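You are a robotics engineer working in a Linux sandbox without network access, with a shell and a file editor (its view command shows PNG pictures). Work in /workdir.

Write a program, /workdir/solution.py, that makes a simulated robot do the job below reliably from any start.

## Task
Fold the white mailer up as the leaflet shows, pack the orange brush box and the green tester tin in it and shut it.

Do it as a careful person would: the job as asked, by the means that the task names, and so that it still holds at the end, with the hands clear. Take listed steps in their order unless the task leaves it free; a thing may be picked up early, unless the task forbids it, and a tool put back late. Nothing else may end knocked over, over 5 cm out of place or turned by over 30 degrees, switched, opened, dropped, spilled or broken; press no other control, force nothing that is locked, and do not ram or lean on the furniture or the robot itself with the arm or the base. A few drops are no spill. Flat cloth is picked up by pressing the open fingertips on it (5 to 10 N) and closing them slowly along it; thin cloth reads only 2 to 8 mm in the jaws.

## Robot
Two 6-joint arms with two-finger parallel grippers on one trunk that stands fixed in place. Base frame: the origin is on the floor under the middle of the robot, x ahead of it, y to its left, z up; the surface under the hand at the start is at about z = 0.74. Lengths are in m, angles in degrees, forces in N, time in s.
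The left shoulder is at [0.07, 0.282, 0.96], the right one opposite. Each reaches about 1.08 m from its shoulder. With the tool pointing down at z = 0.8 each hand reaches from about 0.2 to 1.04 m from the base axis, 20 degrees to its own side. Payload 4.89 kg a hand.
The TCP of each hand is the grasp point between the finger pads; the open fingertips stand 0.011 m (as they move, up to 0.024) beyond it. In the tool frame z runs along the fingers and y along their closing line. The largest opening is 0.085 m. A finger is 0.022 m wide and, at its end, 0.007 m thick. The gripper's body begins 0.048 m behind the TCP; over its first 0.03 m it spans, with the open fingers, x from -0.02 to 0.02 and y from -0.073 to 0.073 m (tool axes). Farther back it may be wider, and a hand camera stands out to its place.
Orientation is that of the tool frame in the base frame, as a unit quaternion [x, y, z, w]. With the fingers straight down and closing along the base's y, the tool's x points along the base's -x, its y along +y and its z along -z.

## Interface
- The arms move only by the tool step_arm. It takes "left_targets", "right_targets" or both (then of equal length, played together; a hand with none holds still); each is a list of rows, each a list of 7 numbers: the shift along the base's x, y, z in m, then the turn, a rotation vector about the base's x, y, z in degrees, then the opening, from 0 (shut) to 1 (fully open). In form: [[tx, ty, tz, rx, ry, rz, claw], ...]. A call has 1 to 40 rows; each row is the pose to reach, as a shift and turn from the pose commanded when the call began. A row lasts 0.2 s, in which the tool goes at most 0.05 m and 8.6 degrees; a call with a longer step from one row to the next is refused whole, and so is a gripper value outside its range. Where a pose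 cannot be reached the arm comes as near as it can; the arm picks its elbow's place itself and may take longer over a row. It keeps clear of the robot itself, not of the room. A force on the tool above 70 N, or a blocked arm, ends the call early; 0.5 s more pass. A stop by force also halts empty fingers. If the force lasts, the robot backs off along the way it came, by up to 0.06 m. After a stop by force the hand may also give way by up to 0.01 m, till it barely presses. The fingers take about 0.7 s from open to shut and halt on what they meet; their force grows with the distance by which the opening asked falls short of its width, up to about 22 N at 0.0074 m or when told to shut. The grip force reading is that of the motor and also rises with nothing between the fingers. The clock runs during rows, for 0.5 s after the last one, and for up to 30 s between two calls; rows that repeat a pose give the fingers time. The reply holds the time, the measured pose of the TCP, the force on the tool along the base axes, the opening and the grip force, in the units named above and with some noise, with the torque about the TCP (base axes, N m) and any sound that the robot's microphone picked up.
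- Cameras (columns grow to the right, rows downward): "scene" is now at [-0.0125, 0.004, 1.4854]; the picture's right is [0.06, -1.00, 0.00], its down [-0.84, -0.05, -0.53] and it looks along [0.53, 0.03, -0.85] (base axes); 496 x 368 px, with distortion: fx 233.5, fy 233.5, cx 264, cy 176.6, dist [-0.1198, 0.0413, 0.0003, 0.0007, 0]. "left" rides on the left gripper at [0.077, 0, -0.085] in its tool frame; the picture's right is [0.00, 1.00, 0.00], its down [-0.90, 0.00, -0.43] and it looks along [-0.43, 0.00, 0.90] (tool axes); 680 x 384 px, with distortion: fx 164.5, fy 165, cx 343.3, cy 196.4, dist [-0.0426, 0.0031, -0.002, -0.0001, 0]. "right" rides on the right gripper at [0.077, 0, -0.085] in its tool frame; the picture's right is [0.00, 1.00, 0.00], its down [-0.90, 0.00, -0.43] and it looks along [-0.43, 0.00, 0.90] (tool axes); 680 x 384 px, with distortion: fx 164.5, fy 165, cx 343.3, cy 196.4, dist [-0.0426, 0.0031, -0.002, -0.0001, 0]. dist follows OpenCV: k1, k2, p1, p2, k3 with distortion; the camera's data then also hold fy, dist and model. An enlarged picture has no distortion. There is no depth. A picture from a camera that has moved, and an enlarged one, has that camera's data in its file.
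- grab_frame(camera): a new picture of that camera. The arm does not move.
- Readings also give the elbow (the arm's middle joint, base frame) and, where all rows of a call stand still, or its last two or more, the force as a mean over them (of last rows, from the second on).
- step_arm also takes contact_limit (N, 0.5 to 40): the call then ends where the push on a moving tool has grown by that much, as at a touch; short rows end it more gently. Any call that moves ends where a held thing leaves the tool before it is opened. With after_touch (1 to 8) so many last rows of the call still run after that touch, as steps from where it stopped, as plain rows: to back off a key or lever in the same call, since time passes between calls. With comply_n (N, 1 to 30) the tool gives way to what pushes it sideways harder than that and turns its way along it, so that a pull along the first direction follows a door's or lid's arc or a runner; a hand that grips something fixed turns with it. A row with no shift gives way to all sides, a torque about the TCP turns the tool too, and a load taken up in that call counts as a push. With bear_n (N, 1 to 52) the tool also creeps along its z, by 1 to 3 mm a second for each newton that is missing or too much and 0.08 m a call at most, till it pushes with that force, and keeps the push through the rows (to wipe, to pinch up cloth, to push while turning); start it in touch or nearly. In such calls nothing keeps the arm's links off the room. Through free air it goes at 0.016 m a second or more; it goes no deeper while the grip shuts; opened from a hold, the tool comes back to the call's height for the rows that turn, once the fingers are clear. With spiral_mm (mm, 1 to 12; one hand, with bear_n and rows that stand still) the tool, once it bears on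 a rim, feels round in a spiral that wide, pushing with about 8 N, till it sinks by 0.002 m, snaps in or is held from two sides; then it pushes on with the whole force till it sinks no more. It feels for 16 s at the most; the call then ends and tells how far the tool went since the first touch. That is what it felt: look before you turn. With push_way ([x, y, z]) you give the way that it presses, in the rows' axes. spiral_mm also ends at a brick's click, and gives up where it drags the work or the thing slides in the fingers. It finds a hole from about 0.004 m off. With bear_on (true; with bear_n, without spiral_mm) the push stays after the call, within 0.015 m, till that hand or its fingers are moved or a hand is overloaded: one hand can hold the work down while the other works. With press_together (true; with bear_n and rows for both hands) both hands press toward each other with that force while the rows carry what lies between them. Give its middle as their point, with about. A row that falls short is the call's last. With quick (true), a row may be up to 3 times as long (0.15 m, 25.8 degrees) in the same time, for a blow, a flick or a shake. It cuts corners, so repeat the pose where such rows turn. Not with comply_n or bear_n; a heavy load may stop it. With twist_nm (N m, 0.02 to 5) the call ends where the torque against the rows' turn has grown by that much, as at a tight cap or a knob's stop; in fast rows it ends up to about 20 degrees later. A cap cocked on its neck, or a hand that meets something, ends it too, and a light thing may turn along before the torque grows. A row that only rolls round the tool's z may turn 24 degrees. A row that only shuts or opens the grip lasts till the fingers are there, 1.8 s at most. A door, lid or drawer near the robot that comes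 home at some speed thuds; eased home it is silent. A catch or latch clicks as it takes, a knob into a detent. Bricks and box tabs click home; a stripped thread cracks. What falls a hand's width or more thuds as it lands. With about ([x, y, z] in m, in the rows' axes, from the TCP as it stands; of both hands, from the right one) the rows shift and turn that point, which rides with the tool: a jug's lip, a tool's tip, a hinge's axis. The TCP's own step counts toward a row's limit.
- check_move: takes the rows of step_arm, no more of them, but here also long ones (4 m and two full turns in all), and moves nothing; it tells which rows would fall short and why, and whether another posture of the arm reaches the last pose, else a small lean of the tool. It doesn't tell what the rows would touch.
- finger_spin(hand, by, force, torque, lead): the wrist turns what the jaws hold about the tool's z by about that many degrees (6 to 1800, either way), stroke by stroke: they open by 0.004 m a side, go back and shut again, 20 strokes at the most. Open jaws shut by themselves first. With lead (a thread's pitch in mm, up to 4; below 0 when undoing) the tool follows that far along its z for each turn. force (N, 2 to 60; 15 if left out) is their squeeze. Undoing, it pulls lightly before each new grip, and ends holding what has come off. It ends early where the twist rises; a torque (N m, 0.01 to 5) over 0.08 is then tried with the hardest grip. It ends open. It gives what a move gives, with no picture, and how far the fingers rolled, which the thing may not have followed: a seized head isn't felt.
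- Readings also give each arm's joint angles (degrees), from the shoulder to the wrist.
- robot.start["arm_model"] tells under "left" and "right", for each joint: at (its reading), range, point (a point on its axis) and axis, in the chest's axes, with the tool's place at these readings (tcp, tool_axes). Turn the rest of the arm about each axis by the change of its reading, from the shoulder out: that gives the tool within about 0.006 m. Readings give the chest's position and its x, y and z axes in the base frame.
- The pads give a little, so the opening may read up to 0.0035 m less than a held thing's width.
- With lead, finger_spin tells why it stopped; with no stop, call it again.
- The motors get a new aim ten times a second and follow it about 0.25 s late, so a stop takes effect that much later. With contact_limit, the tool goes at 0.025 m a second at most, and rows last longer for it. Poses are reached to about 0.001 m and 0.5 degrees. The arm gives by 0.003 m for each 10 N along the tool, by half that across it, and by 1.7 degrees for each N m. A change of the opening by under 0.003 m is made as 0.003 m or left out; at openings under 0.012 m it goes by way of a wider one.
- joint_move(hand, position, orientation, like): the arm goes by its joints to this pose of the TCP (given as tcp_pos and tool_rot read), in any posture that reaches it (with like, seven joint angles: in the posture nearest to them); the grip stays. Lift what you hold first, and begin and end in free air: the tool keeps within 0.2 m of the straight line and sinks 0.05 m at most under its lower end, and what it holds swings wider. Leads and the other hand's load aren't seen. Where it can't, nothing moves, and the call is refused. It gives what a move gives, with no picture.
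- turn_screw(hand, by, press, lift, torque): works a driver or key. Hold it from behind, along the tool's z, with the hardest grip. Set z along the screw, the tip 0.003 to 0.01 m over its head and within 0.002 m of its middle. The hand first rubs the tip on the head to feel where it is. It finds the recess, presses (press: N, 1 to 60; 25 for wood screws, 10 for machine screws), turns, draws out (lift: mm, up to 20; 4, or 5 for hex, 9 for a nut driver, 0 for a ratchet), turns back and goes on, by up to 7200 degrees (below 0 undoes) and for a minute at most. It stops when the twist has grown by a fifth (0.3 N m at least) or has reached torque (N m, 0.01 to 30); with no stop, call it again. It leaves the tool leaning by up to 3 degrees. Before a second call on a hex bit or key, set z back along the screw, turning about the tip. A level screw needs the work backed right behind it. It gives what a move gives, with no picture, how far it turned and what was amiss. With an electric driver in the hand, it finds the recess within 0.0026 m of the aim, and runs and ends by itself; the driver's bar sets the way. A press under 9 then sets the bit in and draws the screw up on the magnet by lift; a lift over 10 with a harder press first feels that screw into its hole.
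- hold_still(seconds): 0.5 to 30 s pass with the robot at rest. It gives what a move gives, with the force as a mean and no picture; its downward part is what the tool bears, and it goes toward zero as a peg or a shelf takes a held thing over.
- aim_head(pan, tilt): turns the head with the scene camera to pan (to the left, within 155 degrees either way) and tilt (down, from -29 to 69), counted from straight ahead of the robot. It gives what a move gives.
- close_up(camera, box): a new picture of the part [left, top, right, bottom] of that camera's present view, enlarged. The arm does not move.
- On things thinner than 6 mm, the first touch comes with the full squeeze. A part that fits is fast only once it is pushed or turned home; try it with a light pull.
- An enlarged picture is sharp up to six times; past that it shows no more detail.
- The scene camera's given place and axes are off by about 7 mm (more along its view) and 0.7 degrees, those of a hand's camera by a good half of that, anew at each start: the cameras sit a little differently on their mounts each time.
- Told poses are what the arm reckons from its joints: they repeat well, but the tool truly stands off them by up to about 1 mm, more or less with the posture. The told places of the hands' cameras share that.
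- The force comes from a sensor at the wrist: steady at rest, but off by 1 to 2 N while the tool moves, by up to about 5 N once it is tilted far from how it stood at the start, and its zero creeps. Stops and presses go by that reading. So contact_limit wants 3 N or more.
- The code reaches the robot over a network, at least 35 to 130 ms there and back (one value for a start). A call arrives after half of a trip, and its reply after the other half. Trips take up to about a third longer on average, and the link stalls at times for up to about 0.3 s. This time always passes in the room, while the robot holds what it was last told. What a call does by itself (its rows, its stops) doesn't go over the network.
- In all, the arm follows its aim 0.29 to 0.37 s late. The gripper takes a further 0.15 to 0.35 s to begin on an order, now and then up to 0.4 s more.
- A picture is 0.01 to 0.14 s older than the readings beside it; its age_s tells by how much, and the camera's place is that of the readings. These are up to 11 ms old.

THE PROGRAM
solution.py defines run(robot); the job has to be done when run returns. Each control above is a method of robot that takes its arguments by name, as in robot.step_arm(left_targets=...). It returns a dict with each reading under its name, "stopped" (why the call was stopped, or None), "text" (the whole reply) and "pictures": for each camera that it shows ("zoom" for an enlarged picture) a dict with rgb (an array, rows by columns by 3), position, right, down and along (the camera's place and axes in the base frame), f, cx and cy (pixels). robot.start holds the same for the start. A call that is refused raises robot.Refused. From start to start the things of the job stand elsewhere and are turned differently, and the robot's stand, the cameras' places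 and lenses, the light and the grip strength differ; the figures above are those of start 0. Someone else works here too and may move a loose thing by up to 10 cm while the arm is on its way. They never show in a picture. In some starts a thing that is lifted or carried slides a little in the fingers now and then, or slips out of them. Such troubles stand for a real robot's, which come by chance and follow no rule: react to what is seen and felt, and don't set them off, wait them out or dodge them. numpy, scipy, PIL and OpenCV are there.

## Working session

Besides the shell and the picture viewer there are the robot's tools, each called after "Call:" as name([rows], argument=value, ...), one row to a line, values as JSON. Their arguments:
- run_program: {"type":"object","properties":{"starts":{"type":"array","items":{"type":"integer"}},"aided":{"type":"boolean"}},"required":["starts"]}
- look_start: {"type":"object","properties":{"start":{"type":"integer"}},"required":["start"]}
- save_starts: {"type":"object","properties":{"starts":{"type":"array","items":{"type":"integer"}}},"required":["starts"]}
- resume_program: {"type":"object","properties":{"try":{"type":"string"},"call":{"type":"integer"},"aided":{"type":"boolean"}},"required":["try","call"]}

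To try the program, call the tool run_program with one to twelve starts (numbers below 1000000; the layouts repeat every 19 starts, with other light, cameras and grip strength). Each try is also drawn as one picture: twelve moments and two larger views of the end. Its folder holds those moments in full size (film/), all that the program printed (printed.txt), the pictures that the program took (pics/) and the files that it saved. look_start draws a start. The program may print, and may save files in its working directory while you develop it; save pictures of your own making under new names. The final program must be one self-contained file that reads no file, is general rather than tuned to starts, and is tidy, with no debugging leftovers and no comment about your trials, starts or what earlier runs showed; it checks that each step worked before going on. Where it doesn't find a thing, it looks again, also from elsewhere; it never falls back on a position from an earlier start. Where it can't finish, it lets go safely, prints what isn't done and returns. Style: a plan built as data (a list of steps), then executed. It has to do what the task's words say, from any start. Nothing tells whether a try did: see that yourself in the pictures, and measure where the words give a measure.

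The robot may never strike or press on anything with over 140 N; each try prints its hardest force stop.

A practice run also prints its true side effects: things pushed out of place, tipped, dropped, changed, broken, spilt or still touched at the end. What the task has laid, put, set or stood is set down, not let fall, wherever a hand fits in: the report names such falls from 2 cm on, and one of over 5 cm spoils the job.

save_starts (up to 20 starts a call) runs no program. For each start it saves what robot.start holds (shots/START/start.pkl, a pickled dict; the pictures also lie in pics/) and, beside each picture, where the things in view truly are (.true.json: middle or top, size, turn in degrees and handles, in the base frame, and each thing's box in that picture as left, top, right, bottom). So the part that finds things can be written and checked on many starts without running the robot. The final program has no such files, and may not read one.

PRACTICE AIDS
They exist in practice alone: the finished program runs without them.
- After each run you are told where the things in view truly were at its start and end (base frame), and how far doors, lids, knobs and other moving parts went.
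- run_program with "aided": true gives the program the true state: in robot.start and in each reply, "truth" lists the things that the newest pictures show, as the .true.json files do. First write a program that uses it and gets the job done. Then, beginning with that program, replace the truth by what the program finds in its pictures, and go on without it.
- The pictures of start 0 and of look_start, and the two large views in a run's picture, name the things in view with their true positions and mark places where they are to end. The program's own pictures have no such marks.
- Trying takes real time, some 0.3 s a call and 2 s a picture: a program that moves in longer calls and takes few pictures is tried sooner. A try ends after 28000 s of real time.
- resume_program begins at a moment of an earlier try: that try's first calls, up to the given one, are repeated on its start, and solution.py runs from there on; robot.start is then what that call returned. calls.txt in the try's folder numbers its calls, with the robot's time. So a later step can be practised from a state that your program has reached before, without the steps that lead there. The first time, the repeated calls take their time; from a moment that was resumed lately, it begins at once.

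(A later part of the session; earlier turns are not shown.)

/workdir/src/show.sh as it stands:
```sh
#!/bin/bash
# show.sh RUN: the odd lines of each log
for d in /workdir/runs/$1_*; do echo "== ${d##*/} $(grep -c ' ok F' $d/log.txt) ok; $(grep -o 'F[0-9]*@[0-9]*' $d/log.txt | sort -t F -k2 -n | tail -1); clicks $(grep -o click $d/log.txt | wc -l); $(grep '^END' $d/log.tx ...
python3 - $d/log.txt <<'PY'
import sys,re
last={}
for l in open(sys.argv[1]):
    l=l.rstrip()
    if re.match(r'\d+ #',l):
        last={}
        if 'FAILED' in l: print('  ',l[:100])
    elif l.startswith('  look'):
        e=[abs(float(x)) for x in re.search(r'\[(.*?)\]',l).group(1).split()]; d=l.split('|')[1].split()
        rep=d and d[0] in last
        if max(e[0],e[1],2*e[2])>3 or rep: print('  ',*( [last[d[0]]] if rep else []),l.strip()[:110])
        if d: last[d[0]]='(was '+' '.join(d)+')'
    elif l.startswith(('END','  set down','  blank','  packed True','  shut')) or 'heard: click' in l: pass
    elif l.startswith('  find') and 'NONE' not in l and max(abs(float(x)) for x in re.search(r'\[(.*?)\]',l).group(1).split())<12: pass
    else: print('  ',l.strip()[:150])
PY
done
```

Call:
run_program(starts=[66,68,72,74,75,71,59,62,63,60], aided=true)

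```text
start 66: the program ran to its end; ended at 955 s after 396 calls; force stops 0; side effects: none; picture: runs/063_start66/film.png
truly, at the start (base frame, m): white mailer middle [0.524, -0.075, 0.741], turned 7.0 degrees; orange brush box middle [0.597, -0.255, 0.748], turned 13.0 degrees; white mailer inside top [0.523, -0.071, 0.742], turned 7.0 degrees; green tester tin middle [0.658, 0.156, 0.748], turned 120.0 degrees; white mailer front wall middle [0.534, -0.155, 0.741], turned to 0.0 degrees (shut 90.0, open 0.0); white mailer right front ear middle [0.639, -0.14, 0.741], turned to -0.0 degrees (shut 90.0, open 0.0); grey outer cup middle [0.575, -0.485, 0.772], turned -90.0 degrees; white cup liner middle [0.485, -0.48, 0.769], turned -90.0 degrees; white mailer left front ear middle [0.427, -0.166, 0.741], turned to -0.0 degrees (shut 90.0, open 0.0); white mailer right outer wall middle [0.636, -0.061, 0.741], turned to -0.0 degrees (shut 90.0, open 0.0); white mailer right wall top middle [0.665, -0.058, 0.741], turned to 0.0 degrees (shut 90.0, open 0.0); white mailer tuck flap middle [0.495, 0.159, 0.741], turned to -0.0 degrees (shut 90.0, open 0.0); white mailer right inner wall middle [0.694, -0.054, 0.741], turned to 0.0 degrees (shut 90.0, open 0.0); white mailer left outer wall middle [0.412, -0.089, 0.741], turned to -0.0 degrees (shut 90.0, open 0.0); green strainer middle [0.395, -0.485, 0.751], turned -90.0 degrees; white mailer right lid wing middle [0.601, 0.097, 0.741], turned to 0.0 degrees (shut 90.0, open 0.0)
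truly, at the end (base frame, m): white mailer middle [0.485, 0.001, 0.741], turned -89.0 degrees; white mailer inside top [0.489, 0.001, 0.742], turned -89.0 degrees; green tester tin middle [0.505, 0.001, 0.75], turned -179.0 degrees; white cup liner middle [0.485, -0.48, 0.769], turned -90.0 degrees; green strainer middle [0.395, -0.485, 0.751], turned -90.0 degrees; yellow cup lid middle [0.405, -0.56, 0.758], turned -90.0 degrees; grey outer cup middle [0.575, -0.485, 0.772], turned -90.0 degrees; needle spring middle [0.4, -0.635, 0.758], turned -90.0 degrees; paint needle middle [0.4, -0.685, 0.775], turned -90.0 degrees; black cup collar middle [0.625, -0.58, 0.748], turned 90.0 degrees; parts block middle [0.4, -0.69, 0.748], turned -90.0 degrees; white mailer left wall top middle [0.483, 0.085, 0.795], turned to 88.3 degrees (shut 90.0, open 0.0); white mailer right wall top middle [0.486, -0.083, 0.795], turned to 88.4 degrees (shut 90.0, open 0.0); white mailer left front ear middle [0.452, 0.084, 0.767], turned to 89.5 degrees (shut 90.0, open 0.0); white mailer left outer wall middle [0.483, 0.087, 0.768], turned to 89.5 degrees (shut 90.0, open 0.0); white mailer right front ear middle [0.456, -0.083, 0.767], turned to 89.5 degrees (shut 90.0, open 0.0)
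truly, parts that move: white mailer front wall turns from 90 (shut) to 0 (open) degrees: 0 at the start, 0 to 148.2 on the way, 89.3 at the end; white mailer right front ear turns from 90 (shut) to 0 (open) degrees: -0 at the start, -25.5 to 150.1 on the way, 89.5 at the end; white mailer left front ear turns from 90 (shut) to 0 (open) degrees: -0 at the start, -25.5 to 149.1 on the way, 89.5 at the end; white mailer right outer wall turns from 90 (shut) to 0 (open) degrees: -0 at the start, -0 to 90.4 on the way, 89.5 at the end; white mailer right wall top turns from 90 (shut) to 0 (open) degrees: 0 at the start, 0 to 103.4 on the way, 88.4 at the end; white mailer tuck flap turns from 90 (shut) to 0 (open) degrees: -0 at the start, -0 to 110.2 on the way, 88.4 at the end; white mailer right inner wall turns from 90 (shut) to 0 (open) degrees: 0 at the start, 0 to 106.5 on the way, 90.9 at the end; white mailer left outer wall turns from 90 (shut) to 0 (open) degrees: -0 at the start, -0.2 to 90.4 on the way, 89.5 at the end
last step 14 True

start 68: the program ran to its end; ended at 962 s after 387 calls; force stops 0; side effects: none; picture: runs/063_start68/film.png
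truly, at the start (base frame, m): white mailer middle [0.477, 0.063, 0.741], turned -64.0 degrees; orange brush box middle [0.573, -0.271, 0.748], turned -122.0 degrees; white mailer inside top [0.48, 0.065, 0.742], turned -64.0 degrees; green tester tin middle [0.663, 0.218, 0.75], turned 125.0 degrees; white mailer left lid wing middle [0.58, 0.221, 0.741], turned to 0.0 degrees (shut 90.0, open 0.0); grey outer cup middle [0.625, -0.385, 0.772], turned -90.0 degrees; white mailer left back ear middle [0.501, 0.193, 0.741], turned to 0.0 degrees (shut 90.0, open 0.0); white mailer tuck flap middle [0.689, 0.165, 0.741], turned to -0.0 degrees (shut 90.0, open 0.0); white mailer lid middle [0.621, 0.132, 0.741], turned to -0.0 degrees (shut 90.0, open 0.0); white cup liner middle [0.535, -0.38, 0.769], turned -90.0 degrees; white mailer left inner wall middle [0.402, 0.217, 0.741], turned to -0.0 degrees (shut 90.0, open 0.0); white mailer left wall top middle [0.415, 0.191, 0.741], turned to -0.0 degrees (shut 90.0, open 0.0); white mailer back wall middle [0.549, 0.098, 0.741], turned to -0.0 degrees (shut 90.0, open 0.0); black cup collar middle [0.675, -0.48, 0.748], turned 90.0 degrees; white mailer left outer wall middle [0.428, 0.165, 0.741], turned to 0.0 degrees (shut 90.0, open 0.0); green strainer middle [0.445, -0.385, 0.751], turned -90.0 degrees
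truly, at the end (base frame, m): white mailer middle [0.485, -0.002, 0.741], turned -90.0 degrees; white mailer inside top [0.489, -0.002, 0.742], turned -90.0 degrees; green tester tin middle [0.507, -0.002, 0.75], turned 154.0 degrees; yellow cup lid middle [0.455, -0.46, 0.758], turned -90.0 degrees; green strainer middle [0.445, -0.385, 0.751], turned -90.0 degrees; white cup liner middle [0.535, -0.38, 0.769], turned -90.0 degrees; needle spring middle [0.45, -0.535, 0.758], turned -90.0 degrees; paint needle middle [0.45, -0.585, 0.775], turned -90.0 degrees; parts block middle [0.45, -0.59, 0.748], turned -90.0 degrees; grey outer cup middle [0.625, -0.385, 0.772], turned -90.0 degrees; black cup collar middle [0.675, -0.48, 0.748], turned 90.0 degrees; white mailer right wall top middle [0.485, -0.085, 0.795], turned to 88.5 degrees (shut 90.0, open 0.0); white mailer left wall top middle [0.485, 0.082, 0.795], turned to 88.5 degrees (shut 90.0, open 0.0); white mailer right front ear middle [0.454, -0.085, 0.767], turned to 89.5 degrees (shut 90.0, open 0.0); white mailer right outer wall middle [0.485, -0.088, 0.768], turned to 89.5 degrees (shut 90.0, open 0.0); white mailer left front ear middle [0.455, 0.082, 0.767], turned to 89.5 degrees (shut 90.0, open 0.0)
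truly, parts that move: white mailer left lid wing turns from 90 (shut) to 0 (open) degrees: 0 at the start, 0 to 154.1 on the way, 90.8 at the end; white mailer left back ear turns from 90 (shut) to 0 (open) degrees: 0 at the start, -1.2 to 144.8 on the way, 89.5 at the end; white mailer tuck flap turns from 90 (shut) to 0 (open) degrees: -0 at the start, -0 to 108.3 on the way, 89.3 at the end; white mailer lid turns from 90 (shut) to 0 (open) degrees: -0 at the start, -5.2 to 90.3 on the way, 90.3 at the end; white mailer left inner wall turns from 90 (shut) to 0 (open) degrees: -0 at the start, -0 to 105.5 on the way, 90.8 at the end; white mailer left wall top turns from 90 (shut) to 0 (open) degrees: -0 at the start, -0 to 103.1 on the way, 88.5 at the end; white mailer back wall turns from 90 (shut) to 0 (open) degrees: -0 at the start, -0 to 96.1 on the way, 91.1 at the end; white mailer left outer wall turns from 90 (shut) to 0 (open) degrees: 0 at the start, 0 to 90.4 on the way, 89.5 at the end
last step 14 True

start 72: the program ran to its end; ended at 1020 s after 403 calls; force stops 0; side effects: none; picture: runs/063_start72/film.png
truly, at the start (base frame, m): white mailer middle [0.334, 0.035, 0.741], turned -64.0 degrees; orange brush box middle [0.507, -0.184, 0.748], turned 86.0 degrees; white mailer inside top [0.338, 0.037, 0.742], turned -64.0 degrees; green tester tin middle [0.337, 0.3, 0.748], turned 174.0 degrees; mailer leaflet middle [0.717, -0.016, 0.873], turned -94.0 degrees; grey outer cup middle [0.475, -0.385, 0.772], turned -90.0 degrees; white mailer tuck flap middle [0.546, 0.14, 0.741], turned to -0.0 degrees (shut 90.0, open 0.0); white mailer left lid wing middle [0.436, 0.194, 0.741], turned to 0.0 degrees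 (shut 90.0, open 0.0); black cup collar middle [0.525, -0.48, 0.748], turned 90.0 degrees; white mailer right lid wing middle [0.522, 0.02, 0.741], turned to 0.0 degrees (shut 90.0, open 0.0); white mailer lid middle [0.478, 0.106, 0.741], turned to -0.0 degrees (shut 90.0, open 0.0); white mailer right inner wall middle [0.41, -0.118, 0.741], turned to 0.0 degrees (shut 90.0, open 0.0); white mailer right back ear middle [0.452, -0.025, 0.741], turned to 0.0 degrees (shut 90.0, open 0.0); spray gun leaflet middle [0.694, -0.59, 0.873], turned -90.0 degrees; white mailer right wall top middle [0.398, -0.092, 0.741], turned to 0.0 degrees (shut 90.0, open 0.0); white cup liner middle [0.385, -0.38, 0.769], turned -90.0 degrees
truly, at the end (base frame, m): white mailer middle [0.458, 0.178, 0.741], turned -97.0 degrees; white mailer inside top [0.462, 0.177, 0.742], turned -97.0 degrees; green tester tin middle [0.479, 0.174, 0.75], turned 48.0 degrees; white cup liner middle [0.385, -0.38, 0.769], turned -90.0 degrees; grey outer cup middle [0.475, -0.385, 0.772], turned -90.0 degrees; white mailer left wall top middle [0.468, 0.261, 0.795], turned to 88.4 degrees (shut 90.0, open 0.0); yellow cup lid middle [0.305, -0.46, 0.758], turned -90.0 degrees; black cup collar middle [0.525, -0.48, 0.748], turned 90.0 degrees; green strainer middle [0.295, -0.385, 0.751], turned -90.0 degrees; white mailer left outer wall middle [0.468, 0.263, 0.768], turned to 89.5 degrees (shut 90.0, open 0.0); white mailer left lid wing middle [0.466, 0.254, 0.773], turned to 91.3 degrees (shut 90.0, open 0.0); white mailer left inner wall middle [0.468, 0.258, 0.769], turned to 90.8 degrees (shut 90.0, open 0.0); needle spring middle [0.3, -0.535, 0.758], turned -90.0 degrees; white mailer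 left back ear middle [0.497, 0.257, 0.766], turned to 89.5 degrees (shut 90.0, open 0.0); paint needle middle [0.3, -0.585, 0.775], turned -90.0 degrees; parts block middle [0.3, -0.59, 0.748], turned -90.0 degrees
truly, parts that move: white mailer tuck flap turns from 90 (shut) to 0 (open) degrees: -0 at the start, -0 to 110.1 on the way, 88.8 at the end; white mailer left lid wing turns from 90 (shut) to 0 (open) degrees: 0 at the start, 0 to 155 on the way, 91.3 at the end; white mailer right lid wing turns from 90 (shut) to 0 (open) degrees: 0 at the start, 0 to 149.7 on the way, 88.9 at the end; white mailer lid turns from 90 (shut) to 0 (open) degrees: -0 at the start, -4.8 to 90.8 on the way, 90.8 at the end; white mailer right inner wall turns from 90 (shut) to 0 (open) degrees: 0 at the start, 0 to 104.7 on the way, 90.9 at the end; white mailer right back ear turns from 90 (shut) to 0 (open) degrees: 0 at the start, -4.3 to 143.4 on the way, 89.5 at the end; white mailer right wall top turns from 90 (shut) to 0 (open) degrees: 0 at the start, -0.3 to 101.5 on the way, 88.3 at the end; white mailer left back ear turns from 90 (shut) to 0 (open) degrees: 0 at the start, -1.3 to 146.8 on the way, 89.5 at the end
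last step 14 True

start 74: the program ran to its end; ended at 971 s after 391 calls; force stops 0; side effects: none; picture: runs/063_start74/film.png
truly, at the start (base frame, m): white mailer middle [0.545, -0.06, 0.741], turned -126.0 degrees; orange brush box middle [0.449, -0.348, 0.748], turned -113.0 degrees; white mailer inside top [0.548, -0.063, 0.742], turned -126.0 degrees; green tester tin middle [0.708, 0.138, 0.748], turned 84.0 degrees; white cup liner middle [0.535, -0.53, 0.769], turned -90.0 degrees; grey outer cup middle [0.625, -0.535, 0.772], turned -90.0 degrees; green strainer middle [0.445, -0.535, 0.751], turned -90.0 degrees; white mailer right lid wing middle [0.617, -0.234, 0.741], turned to 0.0 degrees (shut 90.0, open 0.0); white mailer right back ear middle [0.545, -0.193, 0.741], turned to 0.0 degrees (shut 90.0, open 0.0); white mailer right inner wall middle [0.443, -0.198, 0.741], turned to 0.0 degrees (shut 90.0, open 0.0); white mailer right wall top middle [0.46, -0.175, 0.741], turned to 0.0 degrees (shut 90.0, open 0.0); yellow cup lid middle [0.455, -0.61, 0.758], turned -90.0 degrees; white mailer left inner wall middle [0.646, 0.078, 0.741], turned to 0.0 degrees (shut 90.0, open 0.0); white mailer right outer wall middle [0.478, -0.151, 0.741], turned to -0.0 degrees (shut 90.0, open 0.0); white mailer left front ear middle [0.545, 0.073, 0.741], turned to -0.0 degrees (shut 90.0, open 0.0); white mailer left wall top middle [0.629, 0.054, 0.741], turned to 0.0 degrees (shut 90.0, open 0.0)
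truly, at the end (base frame, m): white mailer middle [0.481, -0.003, 0.741], turned -89.0 degrees; green tester tin middle [0.503, -0.003, 0.75], turned 116.0 degrees; green strainer middle [0.445, -0.535, 0.751], turned -90.0 degrees; white cup liner middle [0.535, -0.53, 0.769], turned -90.0 degrees; yellow cup lid middle [0.455, -0.61, 0.758], turned -90.0 degrees; grey outer cup middle [0.625, -0.535, 0.772], turned -90.0 degrees; needle spring middle [0.45, -0.685, 0.758], turned -90.0 degrees; paint needle middle [0.45, -0.735, 0.775], turned -90.0 degrees; white mailer right wall top middle [0.483, -0.086, 0.795], turned to 88.5 degrees (shut 90.0, open 0.0); parts block middle [0.45, -0.74, 0.748], turned -90.0 degrees; white mailer left wall top middle [0.479, 0.081, 0.795], turned to 88.5 degrees (shut 90.0, open 0.0); white mailer right front ear middle [0.453, -0.087, 0.767], turned to 89.5 degrees (shut 90.0, open 0.0); white mailer right outer wall middle [0.483, -0.089, 0.768], turned to 89.5 degrees (shut 90.0, open 0.0); white mailer left outer wall middle [0.479, 0.083, 0.768], turned to 89.5 degrees (shut 90.0, open 0.0); white mailer left front ear middle [0.449, 0.08, 0.767], turned to 89.5 degrees (shut 90.0, open 0.0); white mailer right inner wall middle [0.483, -0.084, 0.769], turned to 90.8 degrees (shut 90.0, open 0.0)
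truly, parts that move: white mailer right lid wing turns from 90 (shut) to 0 (open) degrees: 0 at the start, -0.2 to 151.2 on the way, 89 at the end; white mailer right back ear turns from 90 (shut) to 0 (open) degrees: 0 at the start, -4.3 to 144.8 on the way, 89.5 at the end; white mailer right inner wall turns from 90 (shut) to 0 (open) degrees: 0 at the start, 0 to 103.5 on the way, 90.8 at the end; white mailer right wall top turns from 90 (shut) to 0 (open) degrees: 0 at the start, -0.4 to 103.4 on the way, 88.5 at the end; white mailer left inner wall turns from 90 (shut) to 0 (open) degrees: 0 at the start, 0 to 102.2 on the way, 90.8 at the end; white mailer right outer wall turns from 90 (shut) to 0 (open) degrees: -0 at the start, -0 to 90.4 on the way, 89.5 at the end; white mailer left front ear turns from 90 (shut) to 0 (open) degrees: -0 at the start, -17.7 to 151.1 on the way, 89.5 at the end; white mailer left wall top turns from 90 (shut) to 0 (open) degrees: 0 at the start, 0 to 103.2 on the way, 88.5 at the end
last step 14 True

start 75: the program ran to its end; ended at 998 s after 397 calls; force stops 0; side effects: none; picture: runs/063_start75/film.png
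truly, at the start (base frame, m): white mailer middle [0.346, -0.151, 0.741], turned -82.0 degrees; orange brush box middle [0.591, -0.297, 0.748], turned -165.0 degrees; white mailer inside top [0.35, -0.15, 0.742], turned -82.0 degrees; green tester tin middle [0.483, 0.176, 0.748], turned -132.0 degrees; grey outer cup middle [0.475, -0.485, 0.772], turned -90.0 degrees; mailer leaflet middle [0.736, -0.005, 0.873], turned -85.0 degrees; white cup liner middle [0.385, -0.48, 0.769], turned -90.0 degrees; white mailer left lid wing middle [0.493, -0.033, 0.741], turned to 0.0 degrees (shut 90.0, open 0.0); white mailer right inner wall middle [0.369, -0.321, 0.741], turned to 0.0 degrees (shut 90.0, open 0.0); white mailer right back ear middle [0.438, -0.246, 0.741], turned to 0.0 degrees (shut 90.0, open 0.0); white mailer right lid wing middle [0.519, -0.226, 0.741], turned to 0.0 degrees (shut 90.0, open 0.0); white mailer right wall top middle [0.365, -0.292, 0.741], turned to 0.0 degrees (shut 90.0, open 0.0); black cup collar middle [0.525, -0.58, 0.748], turned 90.0 degrees; white mailer tuck flap middle [0.58, -0.12, 0.741], turned to -0.0 degrees (shut 90.0, open 0.0); white mailer right outer wall middle [0.361, -0.263, 0.741], turned to -0.0 degrees (shut 90.0, open 0.0); white mailer left back ear middle [0.41, -0.035, 0.741], turned to 0.0 degrees (shut 90.0, open 0.0)
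truly, at the end (base frame, m): white mailer middle [0.486, 0.133, 0.741], turned -79.0 degrees; orange brush box middle [0.459, 0.126, 0.75], turned -79.0 degrees; white mailer inside top [0.49, 0.134, 0.742], turned -79.0 degrees; green tester tin middle [0.508, 0.135, 0.75], turned 179.0 degrees; white cup liner middle [0.385, -0.48, 0.769], turned -90.0 degrees; grey outer cup middle [0.475, -0.485, 0.772], turned -90.0 degrees; green strainer middle [0.295, -0.485, 0.751], turned -90.0 degrees; white mailer left wall top middle [0.47, 0.216, 0.795], turned to 88.4 degrees (shut 90.0, open 0.0); yellow cup lid middle [0.305, -0.56, 0.758], turned -90.0 degrees; white mailer left outer wall middle [0.47, 0.218, 0.768], turned to 89.5 degrees (shut 90.0, open 0.0); white mailer left lid wing middle [0.471, 0.209, 0.774], turned to 91.5 degrees (shut 90.0, open 0.0); black cup collar middle [0.525, -0.58, 0.748], turned 90.0 degrees; white mailer left inner wall middle [0.471, 0.213, 0.769], turned to 90.8 degrees (shut 90.0, open 0.0); white mailer left front ear middle [0.441, 0.21, 0.767], turned to 89.5 degrees (shut 90.0, open 0.0); white mailer left back ear middle [0.5, 0.221, 0.766], turned to 89.5 degrees (shut 90.0, open 0.0); needle spring middle [0.3, -0.635, 0.758], turned -90.0 degrees
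truly, parts that move: white mailer left lid wing turns from 90 (shut) to 0 (open) degrees: 0 at the start, -0.4 to 155.3 on the way, 91.5 at the end; white mailer right inner wall turns from 90 (shut) to 0 (open) degrees: 0 at the start, 0 to 104.6 on the way, 90.8 at the end; white mailer right back ear turns from 90 (shut) to 0 (open) degrees: 0 at the start, -4.3 to 141 on the way, 89.5 at the end; white mailer right lid wing turns from 90 (shut) to 0 (open) degrees: 0 at the start, 0 to 151.5 on the way, 89.1 at the end; white mailer right wall top turns from 90 (shut) to 0 (open) degrees: 0 at the start, -0.4 to 102.5 on the way, 88.4 at the end; white mailer tuck flap turns from 90 (shut) to 0 (open) degrees: -0 at the start, -0 to 110.6 on the way, 89.1 at the end; white mailer right outer wall turns from 90 (shut) to 0 (open) degrees: -0 at the start, -0.1 to 90.1 on the way, 89.5 at the end; white mailer left back ear turns from 90 (shut) to 0 (open) degrees: 0 at the start, -1.3 to 147 on the way, 89.5 at the end
last step 14 True

start 71: the program ran to its end; ended at 999 s after 398 calls; force stops 0; side effects: none; picture: runs/063_start71/film.png
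truly, at the start (base frame, m): white mailer middle [0.595, 0.035, 0.741], turned -44.0 degrees; orange brush box middle [0.851, -0.245, 0.748], turned 8.0 degrees; white mailer inside top [0.598, 0.038, 0.742], turned -44.0 degrees; green tester tin middle [0.581, 0.211, 0.75], turned 63.0 degrees; white mailer left lid wing middle [0.636, 0.219, 0.741], turned to 0.0 degrees (shut 90.0, open 0.0); white mailer left back ear middle [0.572, 0.166, 0.741], turned to -0.0 degrees (shut 90.0, open 0.0); white mailer left inner wall middle [0.471, 0.154, 0.741], turned to -0.0 degrees (shut 90.0, open 0.0); white mailer left wall top middle [0.492, 0.134, 0.741], turned to -0.0 degrees (shut 90.0, open 0.0); white mailer left outer wall middle [0.513, 0.114, 0.741], turned to 0.0 degrees (shut 90.0, open 0.0); white mailer lid middle [0.706, 0.151, 0.741], turned to 0.0 degrees (shut 90.0, open 0.0); white mailer right front ear middle [0.617, -0.095, 0.741], turned to -0.0 degrees (shut 90.0, open 0.0); white mailer tuck flap middle [0.758, 0.206, 0.741], turned to -0.0 degrees (shut 90.0, open 0.0); white mailer back wall middle [0.651, 0.093, 0.741], turned to -0.0 degrees (shut 90.0, open 0.0); white mailer right inner wall middle [0.718, -0.083, 0.741], turned to -0.0 degrees (shut 90.0, open 0.0); white mailer right wall top middle [0.697, -0.063, 0.741], turned to -0.0 degrees (shut 90.0, open 0.0); green strainer middle [0.905, -0.417, 0.751], turned -45.0 degrees
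truly, at the end (base frame, m): white mailer middle [0.557, 0.025, 0.741], turned -92.0 degrees; white mailer inside top [0.561, 0.025, 0.742], turned -92.0 degrees; green tester tin middle [0.578, 0.024, 0.75], turned 92.0 degrees; white mailer left wall top middle [0.56, 0.108, 0.795], turned to 88.5 degrees (shut 90.0, open 0.0); white mailer left front ear middle [0.529, 0.109, 0.767], turned to 89.5 degrees (shut 90.0, open 0.0); light switch rocker middle [0.697, 0.626, 1.193], turned to 7.0 degrees (shut -7.0, open 7.0); white mailer left outer wall middle [0.56, 0.111, 0.768], turned to 89.5 degrees (shut 90.0, open 0.0); white mailer left lid wing middle [0.559, 0.102, 0.773], turned to 89.6 degrees (shut 90.0, open 0.0); white mailer left inner wall middle [0.56, 0.106, 0.769], turned to 90.8 degrees (shut 90.0, open 0.0); white mailer right wall top middle [0.554, -0.059, 0.795], turned to 88.8 degrees (shut 90.0, open 0.0); white mailer right front ear middle [0.524, -0.058, 0.767], turned to 89.5 degrees (shut 90.0, open 0.0); white mailer right outer wall middle [0.554, -0.061, 0.768], turned to 89.5 degrees (shut 90.0, open 0.0); white mailer right inner wall middle [0.555, -0.056, 0.769], turned to 90.4 degrees (shut 90.0, open 0.0); white mailer right lid wing middle [0.554, -0.052, 0.773], turned to 91.7 degrees (shut 90.0, open 0.0)
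truly, parts that move: white mailer left lid wing turns from 90 (shut) to 0 (open) degrees: 0 at the start, -0.1 to 152.6 on the way, 89.6 at the end; white mailer left back ear turns from 90 (shut) to 0 (open) degrees: -0 at the start, -4.5 to 145.3 on the way, 89.5 at the end; white mailer left inner wall turns from 90 (shut) to 0 (open) degrees: -0 at the start, -0 to 108.7 on the way, 90.8 at the end; white mailer left wall top turns from 90 (shut) to 0 (open) degrees: -0 at the start, -0.4 to 103 on the way, 88.5 at the end; white mailer left outer wall turns from 90 (shut) to 0 (open) degrees: 0 at the start, 0 to 90.4 on the way, 89.5 at the end; white mailer lid turns from 90 (shut) to 0 (open) degrees: 0 at the start, -5 to 90.9 on the way, 90.9 at the end; white mailer right front ear turns from 90 (shut) to 0 (open) degrees: -0 at the start, -21 to 151.8 on the way, 89.5 at the end; white mailer tuck flap turns from 90 (shut) to 0 (open) degrees: -0 at the start, -0 to 111.7 on the way, 88.6 at the end
last step 14 True

start 59: the program ran to its end; ended at 967 s after 399 calls; force stops 0; side effects: none; picture: runs/063_start59/film.png
truly, at the start (base frame, m): white mailer middle [0.399, 0.064, 0.741], turned -114.0 degrees; orange brush box middle [0.494, -0.19, 0.748], turned 178.0 degrees; white mailer inside top [0.403, 0.062, 0.742], turned -114.0 degrees; green tester tin middle [0.547, 0.27, 0.748], turned 129.0 degrees; grey outer cup middle [0.525, -0.385, 0.772], turned -90.0 degrees; white mailer right lid wing middle [0.508, -0.09, 0.741], turned to 0.0 degrees (shut 90.0, open 0.0); white cup liner middle [0.435, -0.38, 0.769], turned -90.0 degrees; mailer leaflet middle [0.768, -0.021, 0.873], turned -104.0 degrees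; white mailer tuck flap middle [0.615, -0.031, 0.741], turned to -0.0 degrees (shut 90.0, open 0.0); white mailer left inner wall middle [0.468, 0.221, 0.741], turned to 0.0 degrees (shut 90.0, open 0.0); white mailer left wall top middle [0.456, 0.194, 0.741], turned to 0.0 degrees (shut 90.0, open 0.0); black cup collar middle [0.575, -0.48, 0.748], turned 90.0 degrees; white mailer right back ear middle [0.428, -0.065, 0.741], turned to 0.0 degrees (shut 90.0, open 0.0); white mailer lid middle [0.545, 0.0, 0.741], turned to -0.0 degrees (shut 90.0, open 0.0); white mailer left back ear middle [0.514, 0.13, 0.741], turned to 0.0 degrees (shut 90.0, open 0.0); white mailer left outer wall middle [0.444, 0.167, 0.741], turned to -0.0 degrees (shut 90.0, open 0.0)
truly, at the end (base frame, m): white mailer middle [0.441, 0.042, 0.741], turned -93.0 degrees; orange brush box middle [0.414, 0.045, 0.75], turned -93.0 degrees; green tester tin middle [0.461, 0.04, 0.75], turned 156.0 degrees; white cup liner middle [0.435, -0.38, 0.769], turned -90.0 degrees; yellow cup lid middle [0.355, -0.46, 0.758], turned -90.0 degrees; grey outer cup middle [0.525, -0.385, 0.772], turned -90.0 degrees; green strainer middle [0.345, -0.385, 0.751], turned -90.0 degrees; needle spring middle [0.35, -0.535, 0.758], turned -90.0 degrees; paint needle middle [0.35, -0.585, 0.775], turned -90.0 degrees; black cup collar middle [0.575, -0.48, 0.748], turned 90.0 degrees; parts block middle [0.35, -0.59, 0.748], turned -90.0 degrees; white mailer left wall top middle [0.446, 0.126, 0.795], turned to 88.6 degrees (shut 90.0, open 0.0); white mailer left outer wall middle [0.446, 0.128, 0.768], turned to 89.5 degrees (shut 90.0, open 0.0); white mailer left front ear middle [0.415, 0.127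, 0.767], turned to 89.5 degrees (shut 90.0, open 0.0); white mailer left lid wing middle [0.444, 0.119, 0.774], turned to 90.7 degrees (shut 90.0, open 0.0); white mailer left inner wall middle [0.445, 0.123, 0.769], turned to 90.6 degrees (shut 90.0, open 0.0)
truly, parts that move: white mailer right lid wing turns from 90 (shut) to 0 (open) degrees: 0 at the start, 0 to 152.4 on the way, 89.7 at the end; white mailer tuck flap turns from 90 (shut) to 0 (open) degrees: -0 at the start, -0 to 111.4 on the way, 89.5 at the end; white mailer left inner wall turns from 90 (shut) to 0 (open) degrees: 0 at the start, 0 to 104.5 on the way, 90.6 at the end; white mailer left wall top turns from 90 (shut) to 0 (open) degrees: 0 at the start, 0 to 102.8 on the way, 88.6 at the end; white mailer right back ear turns from 90 (shut) to 0 (open) degrees: 0 at the start, -4.2 to 144.1 on the way, 89.5 at the end; white mailer lid turns from 90 (shut) to 0 (open) degrees: -0 at the start, -4.9 to 90.1 on the way, 90.1 at the end; white mailer left back ear turns from 90 (shut) to 0 (open) degrees: 0 at the start, -1.3 to 143.8 on the way, 89.5 at the end; white mailer left outer wall turns from 90 (shut) to 0 (open) degrees: -0 at the start, -0 to 90.3 on the way, 89.5 at the end
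last step 14 True

start 62: the program ran to its end; ended at 1007 s after 395 calls; force stops 0; side effects: none; picture: runs/063_start62/film.png
truly, at the start (base frame, m): white mailer middle [0.412, 0.083, 0.741], turned -127.0 degrees; orange brush box middle [0.573, -0.201, 0.748], turned -8.0 degrees; white mailer inside top [0.415, 0.081, 0.742], turned -127.0 degrees; green tester tin middle [0.535, 0.271, 0.75], turned 158.0 degrees; white mailer right lid wing middle [0.482, -0.092, 0.741], turned to 0.0 degrees (shut 90.0, open 0.0); white mailer tuck flap middle [0.6, -0.06, 0.741], turned to -0.0 degrees (shut 90.0, open 0.0); white mailer lid middle [0.54, -0.014, 0.741], turned to -0.0 degrees (shut 90.0, open 0.0); white mailer right back ear middle [0.411, -0.05, 0.741], turned to 0.0 degrees (shut 90.0, open 0.0); white mailer back wall middle [0.476, 0.034, 0.741], turned to -0.0 degrees (shut 90.0, open 0.0); white mailer left lid wing middle [0.6, 0.063, 0.741], turned to 0.0 degrees (shut 90.0, open 0.0); white mailer left inner wall middle [0.516, 0.219, 0.741], turned to -0.0 degrees (shut 90.0, open 0.0); grey outer cup middle [0.525, -0.385, 0.772], turned -90.0 degrees; white mailer right outer wall middle [0.344, -0.007, 0.741], turned to -0.0 degrees (shut 90.0, open 0.0); white mailer right wall top middle [0.326, -0.03, 0.741], turned to 0.0 degrees (shut 90.0, open 0.0); mailer leaflet middle [0.79, 0.069, 0.873], turned -86.0 degrees; white mailer left wall top middle [0.498, 0.196, 0.741], turned to -0.0 degrees (shut 90.0, open 0.0)
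truly, at the end (base frame, m): white mailer middle [0.448, 0.089, 0.741], turned -92.0 degrees; green tester tin middle [0.47, 0.088, 0.75], turned 67.0 degrees; white cup liner middle [0.435, -0.38, 0.769], turned -90.0 degrees; yellow cup lid middle [0.355, -0.46, 0.758], turned -90.0 degrees; grey outer cup middle [0.525, -0.385, 0.772], turned -90.0 degrees; green strainer middle [0.345, -0.385, 0.751], turned -90.0 degrees; needle spring middle [0.35, -0.535, 0.758], turned -90.0 degrees; paint needle middle [0.35, -0.585, 0.775], turned -90.0 degrees; black cup collar middle [0.575, -0.48, 0.748], turned 90.0 degrees; parts block middle [0.35, -0.59, 0.748], turned -90.0 degrees; white mailer left wall top middle [0.451, 0.173, 0.795], turned to 88.5 degrees (shut 90.0, open 0.0); white mailer left outer wall middle [0.451, 0.175, 0.768], turned to 89.5 degrees (shut 90.0, open 0.0); white mailer left front ear middle [0.42, 0.173, 0.767], turned to 89.5 degrees (shut 90.0, open 0.0); white mailer left lid wing middle [0.449, 0.166, 0.773], turned to 91.0 degrees (shut 90.0, open 0.0); white mailer left inner wall middle [0.45, 0.17, 0.769], turned to 90.8 degrees (shut 90.0, open 0.0); white mailer left back ear middle [0.48, 0.171, 0.766], turned to 89.5 degrees (shut 90.0, open 0.0)
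truly, parts that move: white mailer right lid wing turns from 90 (shut) to 0 (open) degrees: 0 at the start, -0.1 to 153.9 on the way, 90.5 at the end; white mailer tuck flap turns from 90 (shut) to 0 (open) degrees: -0 at the start, -0 to 111.3 on the way, 88.5 at the end; white mailer lid turns from 90 (shut) to 0 (open) degrees: -0 at the start, -4.7 to 91 on the way, 91 at the end; white mailer right back ear turns from 90 (shut) to 0 (open) degrees: 0 at the start, -1.3 to 145.6 on the way, 89.5 at the end; white mailer back wall turns from 90 (shut) to 0 (open) degrees: -0 at the start, -0 to 96.1 on the way, 91.1 at the end; white mailer left lid wing turns from 90 (shut) to 0 (open) degrees: 0 at the start, 0 to 154.6 on the way, 91 at the end; white mailer left inner wall turns from 90 (shut) to 0 (open) degrees: -0 at the start, -0 to 105.5 on the way, 90.8 at the end; white mailer right outer wall turns from 90 (shut) to 0 (open) degrees: -0 at the start, -0 to 90.4 on the way, 89.5 at the end
last step 14 True

start 63: the program ran to its end; ended at 1051 s after 429 calls; force stops 0; side effects: none; picture: runs/063_start63/film.png
truly, at the start (base frame, m): white mailer middle [0.351, 0.038, 0.741], turned -86.0 degrees; orange brush box middle [0.438, -0.25, 0.748], turned 80.0 degrees; white mailer inside top [0.355, 0.038, 0.742], turned -86.0 degrees; green tester tin middle [0.539, 0.246, 0.748], turned -96.0 degrees; mailer leaflet middle [0.747, -0.08, 0.873], turned -106.0 degrees; white mailer right lid wing middle [0.519, -0.05, 0.741], turned to 0.0 degrees (shut 90.0, open 0.0); white mailer right back ear middle [0.437, -0.064, 0.741], turned to 0.0 degrees (shut 90.0, open 0.0); white mailer right inner wall middle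 [0.362, -0.133, 0.741], turned to 0.0 degrees (shut 90.0, open 0.0); white mailer right wall top middle [0.36, -0.104, 0.741], turned to 0.0 degrees (shut 90.0, open 0.0); white mailer lid middle [0.511, 0.047, 0.741], turned to -0.0 degrees (shut 90.0, open 0.0); white mailer right outer wall middle [0.358, -0.075, 0.741], turned to -0.0 degrees (shut 90.0, open 0.0); white mailer left lid wing middle [0.506, 0.145, 0.741], turned to 0.0 degrees (shut 90.0, open 0.0); white mailer tuck flap middle [0.587, 0.052, 0.741], turned to -0.0 degrees (shut 90.0, open 0.0); white mailer back wall middle [0.432, 0.043, 0.741], turned to -0.0 degrees (shut 90.0, open 0.0); white mailer left back ear middle [0.423, 0.149, 0.741], turned to 0.0 degrees (shut 90.0, open 0.0); grey outer cup middle [0.525, -0.435, 0.772], turned -90.0 degrees
truly, at the end (base frame, m): white mailer middle [0.456, -0.012, 0.741], turned -95.0 degrees; orange brush box middle [0.43, -0.008, 0.75], turned 91.0 degrees; white mailer inside top [0.46, -0.012, 0.742], turned -95.0 degrees; green tester tin middle [0.475, -0.008, 0.75], turned -68.0 degrees; white cup liner middle [0.435, -0.43, 0.769], turned -90.0 degrees; grey outer cup middle [0.525, -0.435, 0.772], turned -90.0 degrees; green strainer middle [0.345, -0.435, 0.751], turned -90.0 degrees; yellow cup lid middle [0.355, -0.51, 0.758], turned -90.0 degrees; needle spring middle [0.35, -0.585, 0.758], turned -90.0 degrees; black cup collar middle [0.575, -0.53, 0.748], turned 90.0 degrees; paint needle middle [0.35, -0.635, 0.775], turned -90.0 degrees; parts block middle [0.35, -0.64, 0.748], turned -90.0 degrees; white mailer right lid wing middle [0.455, -0.09, 0.824], turned to 89.6 degrees (shut 90.0, open 0.0); white mailer left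 wall top middle [0.467, 0.109, 0.784], turned to 46.8 degrees (shut 90.0, open 0.0); white mailer left lid wing middle [0.478, 0.081, 0.831], turned to 28.6 degrees (shut 90.0, open 0.0); white mailer right wall top middle [0.449, -0.096, 0.795], turned to 88.7 degrees (shut 90.0, open 0.0)
truly, parts that move: white mailer right lid wing turns from 90 (shut) to 0 (open) degrees: 0 at the start, -0.2 to 152.6 on the way, 89.6 at the end; white mailer right back ear turns from 90 (shut) to 0 (open) degrees: 0 at the start, -4.2 to 145 on the way, 89.4 at the end; white mailer right inner wall turns from 90 (shut) to 0 (open) degrees: 0 at the start, 0 to 106 on the way, 90.5 at the end; white mailer right wall top turns from 90 (shut) to 0 (open) degrees: 0 at the start, -0.5 to 103.1 on the way, 88.7 at the end; white mailer lid turns from 90 (shut) to 0 (open) degrees: -0 at the start, -4.4 to 70.9 on the way, 42.1 at the end; white mailer right outer wall turns from 90 (shut) to 0 (open) degrees: -0 at the start, -0.1 to 90.4 on the way, 89.5 at the end; white mailer left lid wing turns from 90 (shut) to 0 (open) degrees: 0 at the start, 0 to 151.3 on the way, 28.6 at the end; white mailer tuck flap turns from 90 (shut) to 0 (open) degrees: -0 at the start, -0 to 116.6 on the way, 67.9 at the end
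last step 14 True

start 60: the program ran to its end; ended at 982 s after 390 calls; force stops 0; side effects: none; picture: runs/063_start60/film.png
truly, at the start (base frame, m): white mailer middle [0.35, 0.046, 0.741], turned -64.0 degrees; orange brush box middle [0.407, -0.245, 0.748], turned -48.0 degrees; white mailer inside top [0.354, 0.048, 0.742], turned -64.0 degrees; green tester tin middle [0.557, 0.202, 0.75], turned 153.0 degrees; white mailer left lid wing middle [0.453, 0.204, 0.741], turned to 0.0 degrees (shut 90.0, open 0.0); white mailer tuck flap middle [0.563, 0.149, 0.741], turned to -0.0 degrees (shut 90.0, open 0.0); white mailer lid middle [0.494, 0.116, 0.741], turned to -0.0 degrees (shut 90.0, open 0.0); white mailer left back ear middle [0.375, 0.176, 0.741], turned to 0.0 degrees (shut 90.0, open 0.0); white mailer back wall middle [0.423, 0.081, 0.741], turned to -0.0 degrees (shut 90.0, open 0.0); white mailer right lid wing middle [0.538, 0.029, 0.741], turned to 0.0 degrees (shut 90.0, open 0.0); white mailer right inner wall middle [0.425, -0.108, 0.741], turned to -0.0 degrees (shut 90.0, open 0.0); white mailer left outer wall middle [0.301, 0.148, 0.741], turned to 0.0 degrees (shut 90.0, open 0.0); white mailer right wall top middle [0.413, -0.082, 0.741], turned to -0.0 degrees (shut 90.0, open 0.0); white mailer left wall top middle [0.288, 0.174, 0.741], turned to -0.0 degrees (shut 90.0, open 0.0); mailer leaflet middle [0.766, 0.043, 0.873], turned -90.0 degrees; white mailer left inner wall middle [0.275, 0.2, 0.741], turned to -0.0 degrees (shut 90.0, open 0.0)
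truly, at the end (base frame, m): white mailer middle [0.461, 0.168, 0.741], turned -91.0 degrees; white mailer inside top [0.465, 0.167, 0.742], turned -91.0 degrees; green tester tin middle [0.482, 0.165, 0.75], turned 118.0 degrees; white cup liner middle [0.435, -0.43, 0.769], turned -90.0 degrees; grey outer cup middle [0.525, -0.435, 0.772], turned -90.0 degrees; green strainer middle [0.345, -0.435, 0.751], turned -90.0 degrees; yellow cup lid middle [0.355, -0.51, 0.758], turned -90.0 degrees; white mailer left wall top middle [0.462, 0.251, 0.795], turned to 88.5 degrees (shut 90.0, open 0.0); white mailer left outer wall middle [0.462, 0.254, 0.768], turned to 89.5 degrees (shut 90.0, open 0.0); white mailer left lid wing middle [0.461, 0.244, 0.773], turned to 92.1 degrees (shut 90.0, open 0.0); white mailer left inner wall middle [0.462, 0.248, 0.769], turned to 90.8 degrees (shut 90.0, open 0.0); needle spring middle [0.35, -0.585, 0.758], turned -90.0 degrees; black cup collar middle [0.575, -0.53, 0.748], turned 90.0 degrees; paint needle middle [0.35, -0.635, 0.775], turned -90.0 degrees; white mailer lid middle [0.461, 0.168, 0.793], turned to 90.9 degrees (shut 90.0, open 0.0); parts block middle [0.35, -0.64, 0.748], turned -90.0 degrees
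truly, parts that move: white mailer left lid wing turns from 90 (shut) to 0 (open) degrees: 0 at the start, -0.2 to 156.4 on the way, 92.1 at the end; white mailer tuck flap turns from 90 (shut) to 0 (open) degrees: -0 at the start, -0.1 to 110.2 on the way, 88.6 at the end; white mailer lid turns from 90 (shut) to 0 (open) degrees: -0 at the start, -5.1 to 91 on the way, 90.9 at the end; white mailer left back ear turns from 90 (shut) to 0 (open) degrees: 0 at the start, -1.3 to 145.5 on the way, 89.5 at the end; white mailer back wall turns from 90 (shut) to 0 (open) degrees: -0 at the start, -0 to 96.7 on the way, 91 at the end; white mailer right lid wing turns from 90 (shut) to 0 (open) degrees: 0 at the start, 0 to 152.6 on the way, 89.3 at the end; white mailer right inner wall turns from 90 (shut) to 0 (open) degrees: -0 at the start, -0 to 105.2 on the way, 91 at the end; white mailer left outer wall turns from 90 (shut) to 0 (open) degrees: 0 at the start, 0 to 90.4 on the way, 89.5 at the end
last step 14 True
```

```bash
cd /workdir/src; ./show.sh 063 | grep -v "^   find[0-9] \|^   find1[01] "; grep -v "find" ../runs/063_start63/log.txt | cut -c1-200 | tail -42
```

```text
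== 063_start59 15 ok; F9@247; clicks 4; lid 90 flap 90 real 2320  #398 966s
   pack the tester tin: the green tester tin has been moved
   find297 green is_packed ('NONE', [0.463, 0.28, 0.748])
   packed False [-239.9   42.2   -0.4] yaw 4
== 063_start60 15 ok; F10@249; clicks 4; lid 91 flap 89 real 2341  #389 981s
   !219 STOP stopped in row 19 (left hand): the held thing left the tool; the comma ['fold_side', 'spy_follow', 'follow', 'move']
== 063_start62 15 ok; F10@253; clicks 4; lid 91 flap 88 real 2310  #394 1006s
   !220 STOP stopped in row 19 (left hand): the held thing left the tool; the comma ['fold_side', 'spy_follow', 'follow', 'move']
   !222 STOP stopped in row 5 (left hand): the held thing left the tool; the comman ['fold_side', 'spy_follow', 'follow', 'move']
== 063_start63 15 ok; F63@369; clicks 2; lid 42 flap 68 real 2583  #428 1050s
   tuck the lid in: the left hand does not hold what it should
   letting go: the left hand has lost what it held
   (was lid 17/None) look392 [0.3 0.9 0.3] moved 36 Ltop 90/51 Lwing 95/58 Linner 90/67 | lid 20/None
   (was lid 20/None) look413 [-0.4  0.1 -0.5] moved 19 Ltop 90/47 Lwing 96/28 Rwing 97/90 Linner 90/72 | lid 89/None
   press the lid shut: the mailer does not look as it should
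== 063_start66 15 ok; F11@226; clicks 4; flap 88 lid 91 real 2239  #395 954s
== 063_start68 15 ok; F10@218; clicks 4; lid 90 flap 89 real 2215  #386 961s
== 063_start71 15 ok; F11@244; clicks 4; lid 91 flap 89 real 2440  #397 999s
   pack the brush box: the orange brush box has been moved
   find265 orang is_packed ('NONE', [0.899, -0.272, 0.748])
   packed False [304.  329.1   0. ] yaw 88
== 063_start72 15 ok; F8@250; clicks 4; lid 91 flap 89 real 2328  #402 1019s
   !220 STOP stopped in row 19 (left hand): the held thing left the tool; the comma ['fold_side', 'spy_follow', 'follow', 'move']
   pack the brush box: the orange brush box has been moved
   find272 orang is_packed ('NONE', [0.563, -0.206, 0.748])
   packed False [368.5 143.6   0. ] yaw 5
== 063_start74 15 ok; F9@250; clicks 4; lid 91 flap 88 real 2214  #390 970s
== 063_start75 15 ok; F10@256; clicks 4; lid 90 flap 89 real 2365  #396 998s
   !58 left hand out of reach, approached as far as the arm can: row 20 (row 20: the arm would me
   !79 left hand out of reach, approached as far as the arm can: row 4 (row 4: the arm would meet
   !226 STOP stopped in row 19 (left hand): the held thing left the tool; the comma ['fold_side', 'spy_follow', 'follow', 'move']
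  look280 [-0.4  0.1  0.1] moved 2 Linner 90/61 | 
  look286 [-0.5 -0.6 -0.2] moved 4 Ltop 90/53 Linner 90/61 | 
  packed True [ -2.2 -25.6   1.6] yaw 0
8 #289 692s pack the brush box ok F2@279 Lfe 86 lid -1 Rbe 89 Router 90 Rtop 89 Rinner 91
  look290 [-0.8 -0.6  0.1] moved 0 Ltop 90/53 Linner 90/61 Louter 90/51 | 
  look300 [-0.8 -0.5  0.1] moved 0 Ltop 90/53 Louter 90/51 Linner 90/61 | 
  set down [ 0.3 20.5  8.8] [ 0.1 -1.5  0. ]
  look307 [-0.4  0.1  0.4] moved 5 Ltop 90/53 Linner 90/61 Louter 90/49 | 
  packed True [-4.  20.2  1.6] yaw -5
9 #310 732s pack the tester tin ok F3@298 Lbe 86
  look311 [-0.5 -0.2  0.4] moved 0 Ltop 90/53 Linner 90/61 Louter 90/49 | 
  look326 [-1.3 -0.4  0. ] moved 2 Ltop 90/53 Linner 90/61 Louter 90/49 | flap 63/None
10 #326 772s fold the flap ok F4@318 
  look327 [-1.3 -0.3  0. ] moved 0 Ltop 90/53 Linner 90/61 Louter 90/49 | 
  look329 [-1.  -0.3  0.2] moved 0 Linner 90/61 | 
  look342 [0.1 0.7 0.3] moved 1 Ltop 90/56 Lwing 100/89 Linner 90/61 Louter 90/49 | Lwing 100/89.0
11 #342 819s fold in the left wing ok F3@334 Ltop 56 Lwing 89 lid 2 flap 59
  look343 [-0.3  1.  -0.1] moved 0 Ltop 90/56 Lwing 100/89 Linner 90/61 | 
  look345 [0.2 0.8 0.4] moved 1 Lwing 100/89 Linner 90/61 Ltop 90/56 Louter 90/49 | 
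  look358 [-0.4  0.7 -0.2] moved 0 Ltop 90/56 Lwing 100/89 Linner 90/61 Louter 90/49 | Rwing 89/89.8
12 #358 867s fold in the right wing ok F3@353 lid -1 Rwing 90
  look359 [-0.6  0.1 -0.1] moved 1 Ltop 90/56 Lwing 100/89 Linner 90/61 Louter 90/49 | 
  look361 [-0.3  0.2 -0. ] moved 0 Lwing 100/89 Ltop 90/56 Linner 90/61 Louter 90/49 | 
  look378 [ 0.7  0.5 -0.4] moved 45 Lwing 100/57 Ltop 90/50 Linner 90/68 | lid 17/None
  shut 18 62 / 14.0 67.9
  look382 [ 0.7  0.4 -0.3] moved 0 Lwing 100/57 Ltop 90/50 Linner 90/68 | 
  look384 [0.6 0.2 0.2] moved 0 Lwing 100/57 Linner 90/68 Ltop 90/50 Louter 90/49 | 
tuck the lid in: the left hand does not hold what it should
letting go: the left hand has lost what it held
  look392 [0.3 0.9 0.3] moved 36 Ltop 90/51 Lwing 95/58 Linner 90/67 | lid 20/None
  shut 21 62 / 17.5 67.8
  look396 [0.3 0.9 0.3] moved 0 Ltop 90/51 Lwing 97/58 Linner 90/67 | 
  look398 [ 0.3  0.5 -0.1] moved 0 Lwing 97/58 Ltop 90/51 Linner 90/67 Louter 90/49 | 
  look413 [-0.4  0.1 -0.5] moved 19 Ltop 90/47 Lwing 96/28 Rwing 97/90 Linner 90/72 | lid 89/None
  shut 90 90.0 / 41.9 67.9
13 #416 1026s tuck the lid in ok F63@369 Linner 72 Ltop 47 Lwing 28 lid 42 flap 68
  look417 [-0.2  0.3 -0.5] moved 0 Ltop 90/47 Lwing 96/28 Rwing 97/90 Linner 90/72 | 
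press the lid shut: the mailer does not look as it should
  look425 [ 0.  -0.3 -0. ] moved 30 Rwing 97/90 Ltop 90/47 Lwing 93/29 | lid 89/None
  shut 90 90.0 / 42.1 67.9
14 #428 1050s press the lid shut ok F2@426 Linner 78
END Linner 78 Ltop 47 Lbe 87 Louter 49 Lwing 29 back 88 Lfe 87 lid 42 Rbe 89 Router 90 Rwing 90 front 90 Rtop 89 flap 68 Rinner 90 Rfe 90 real 2583
```

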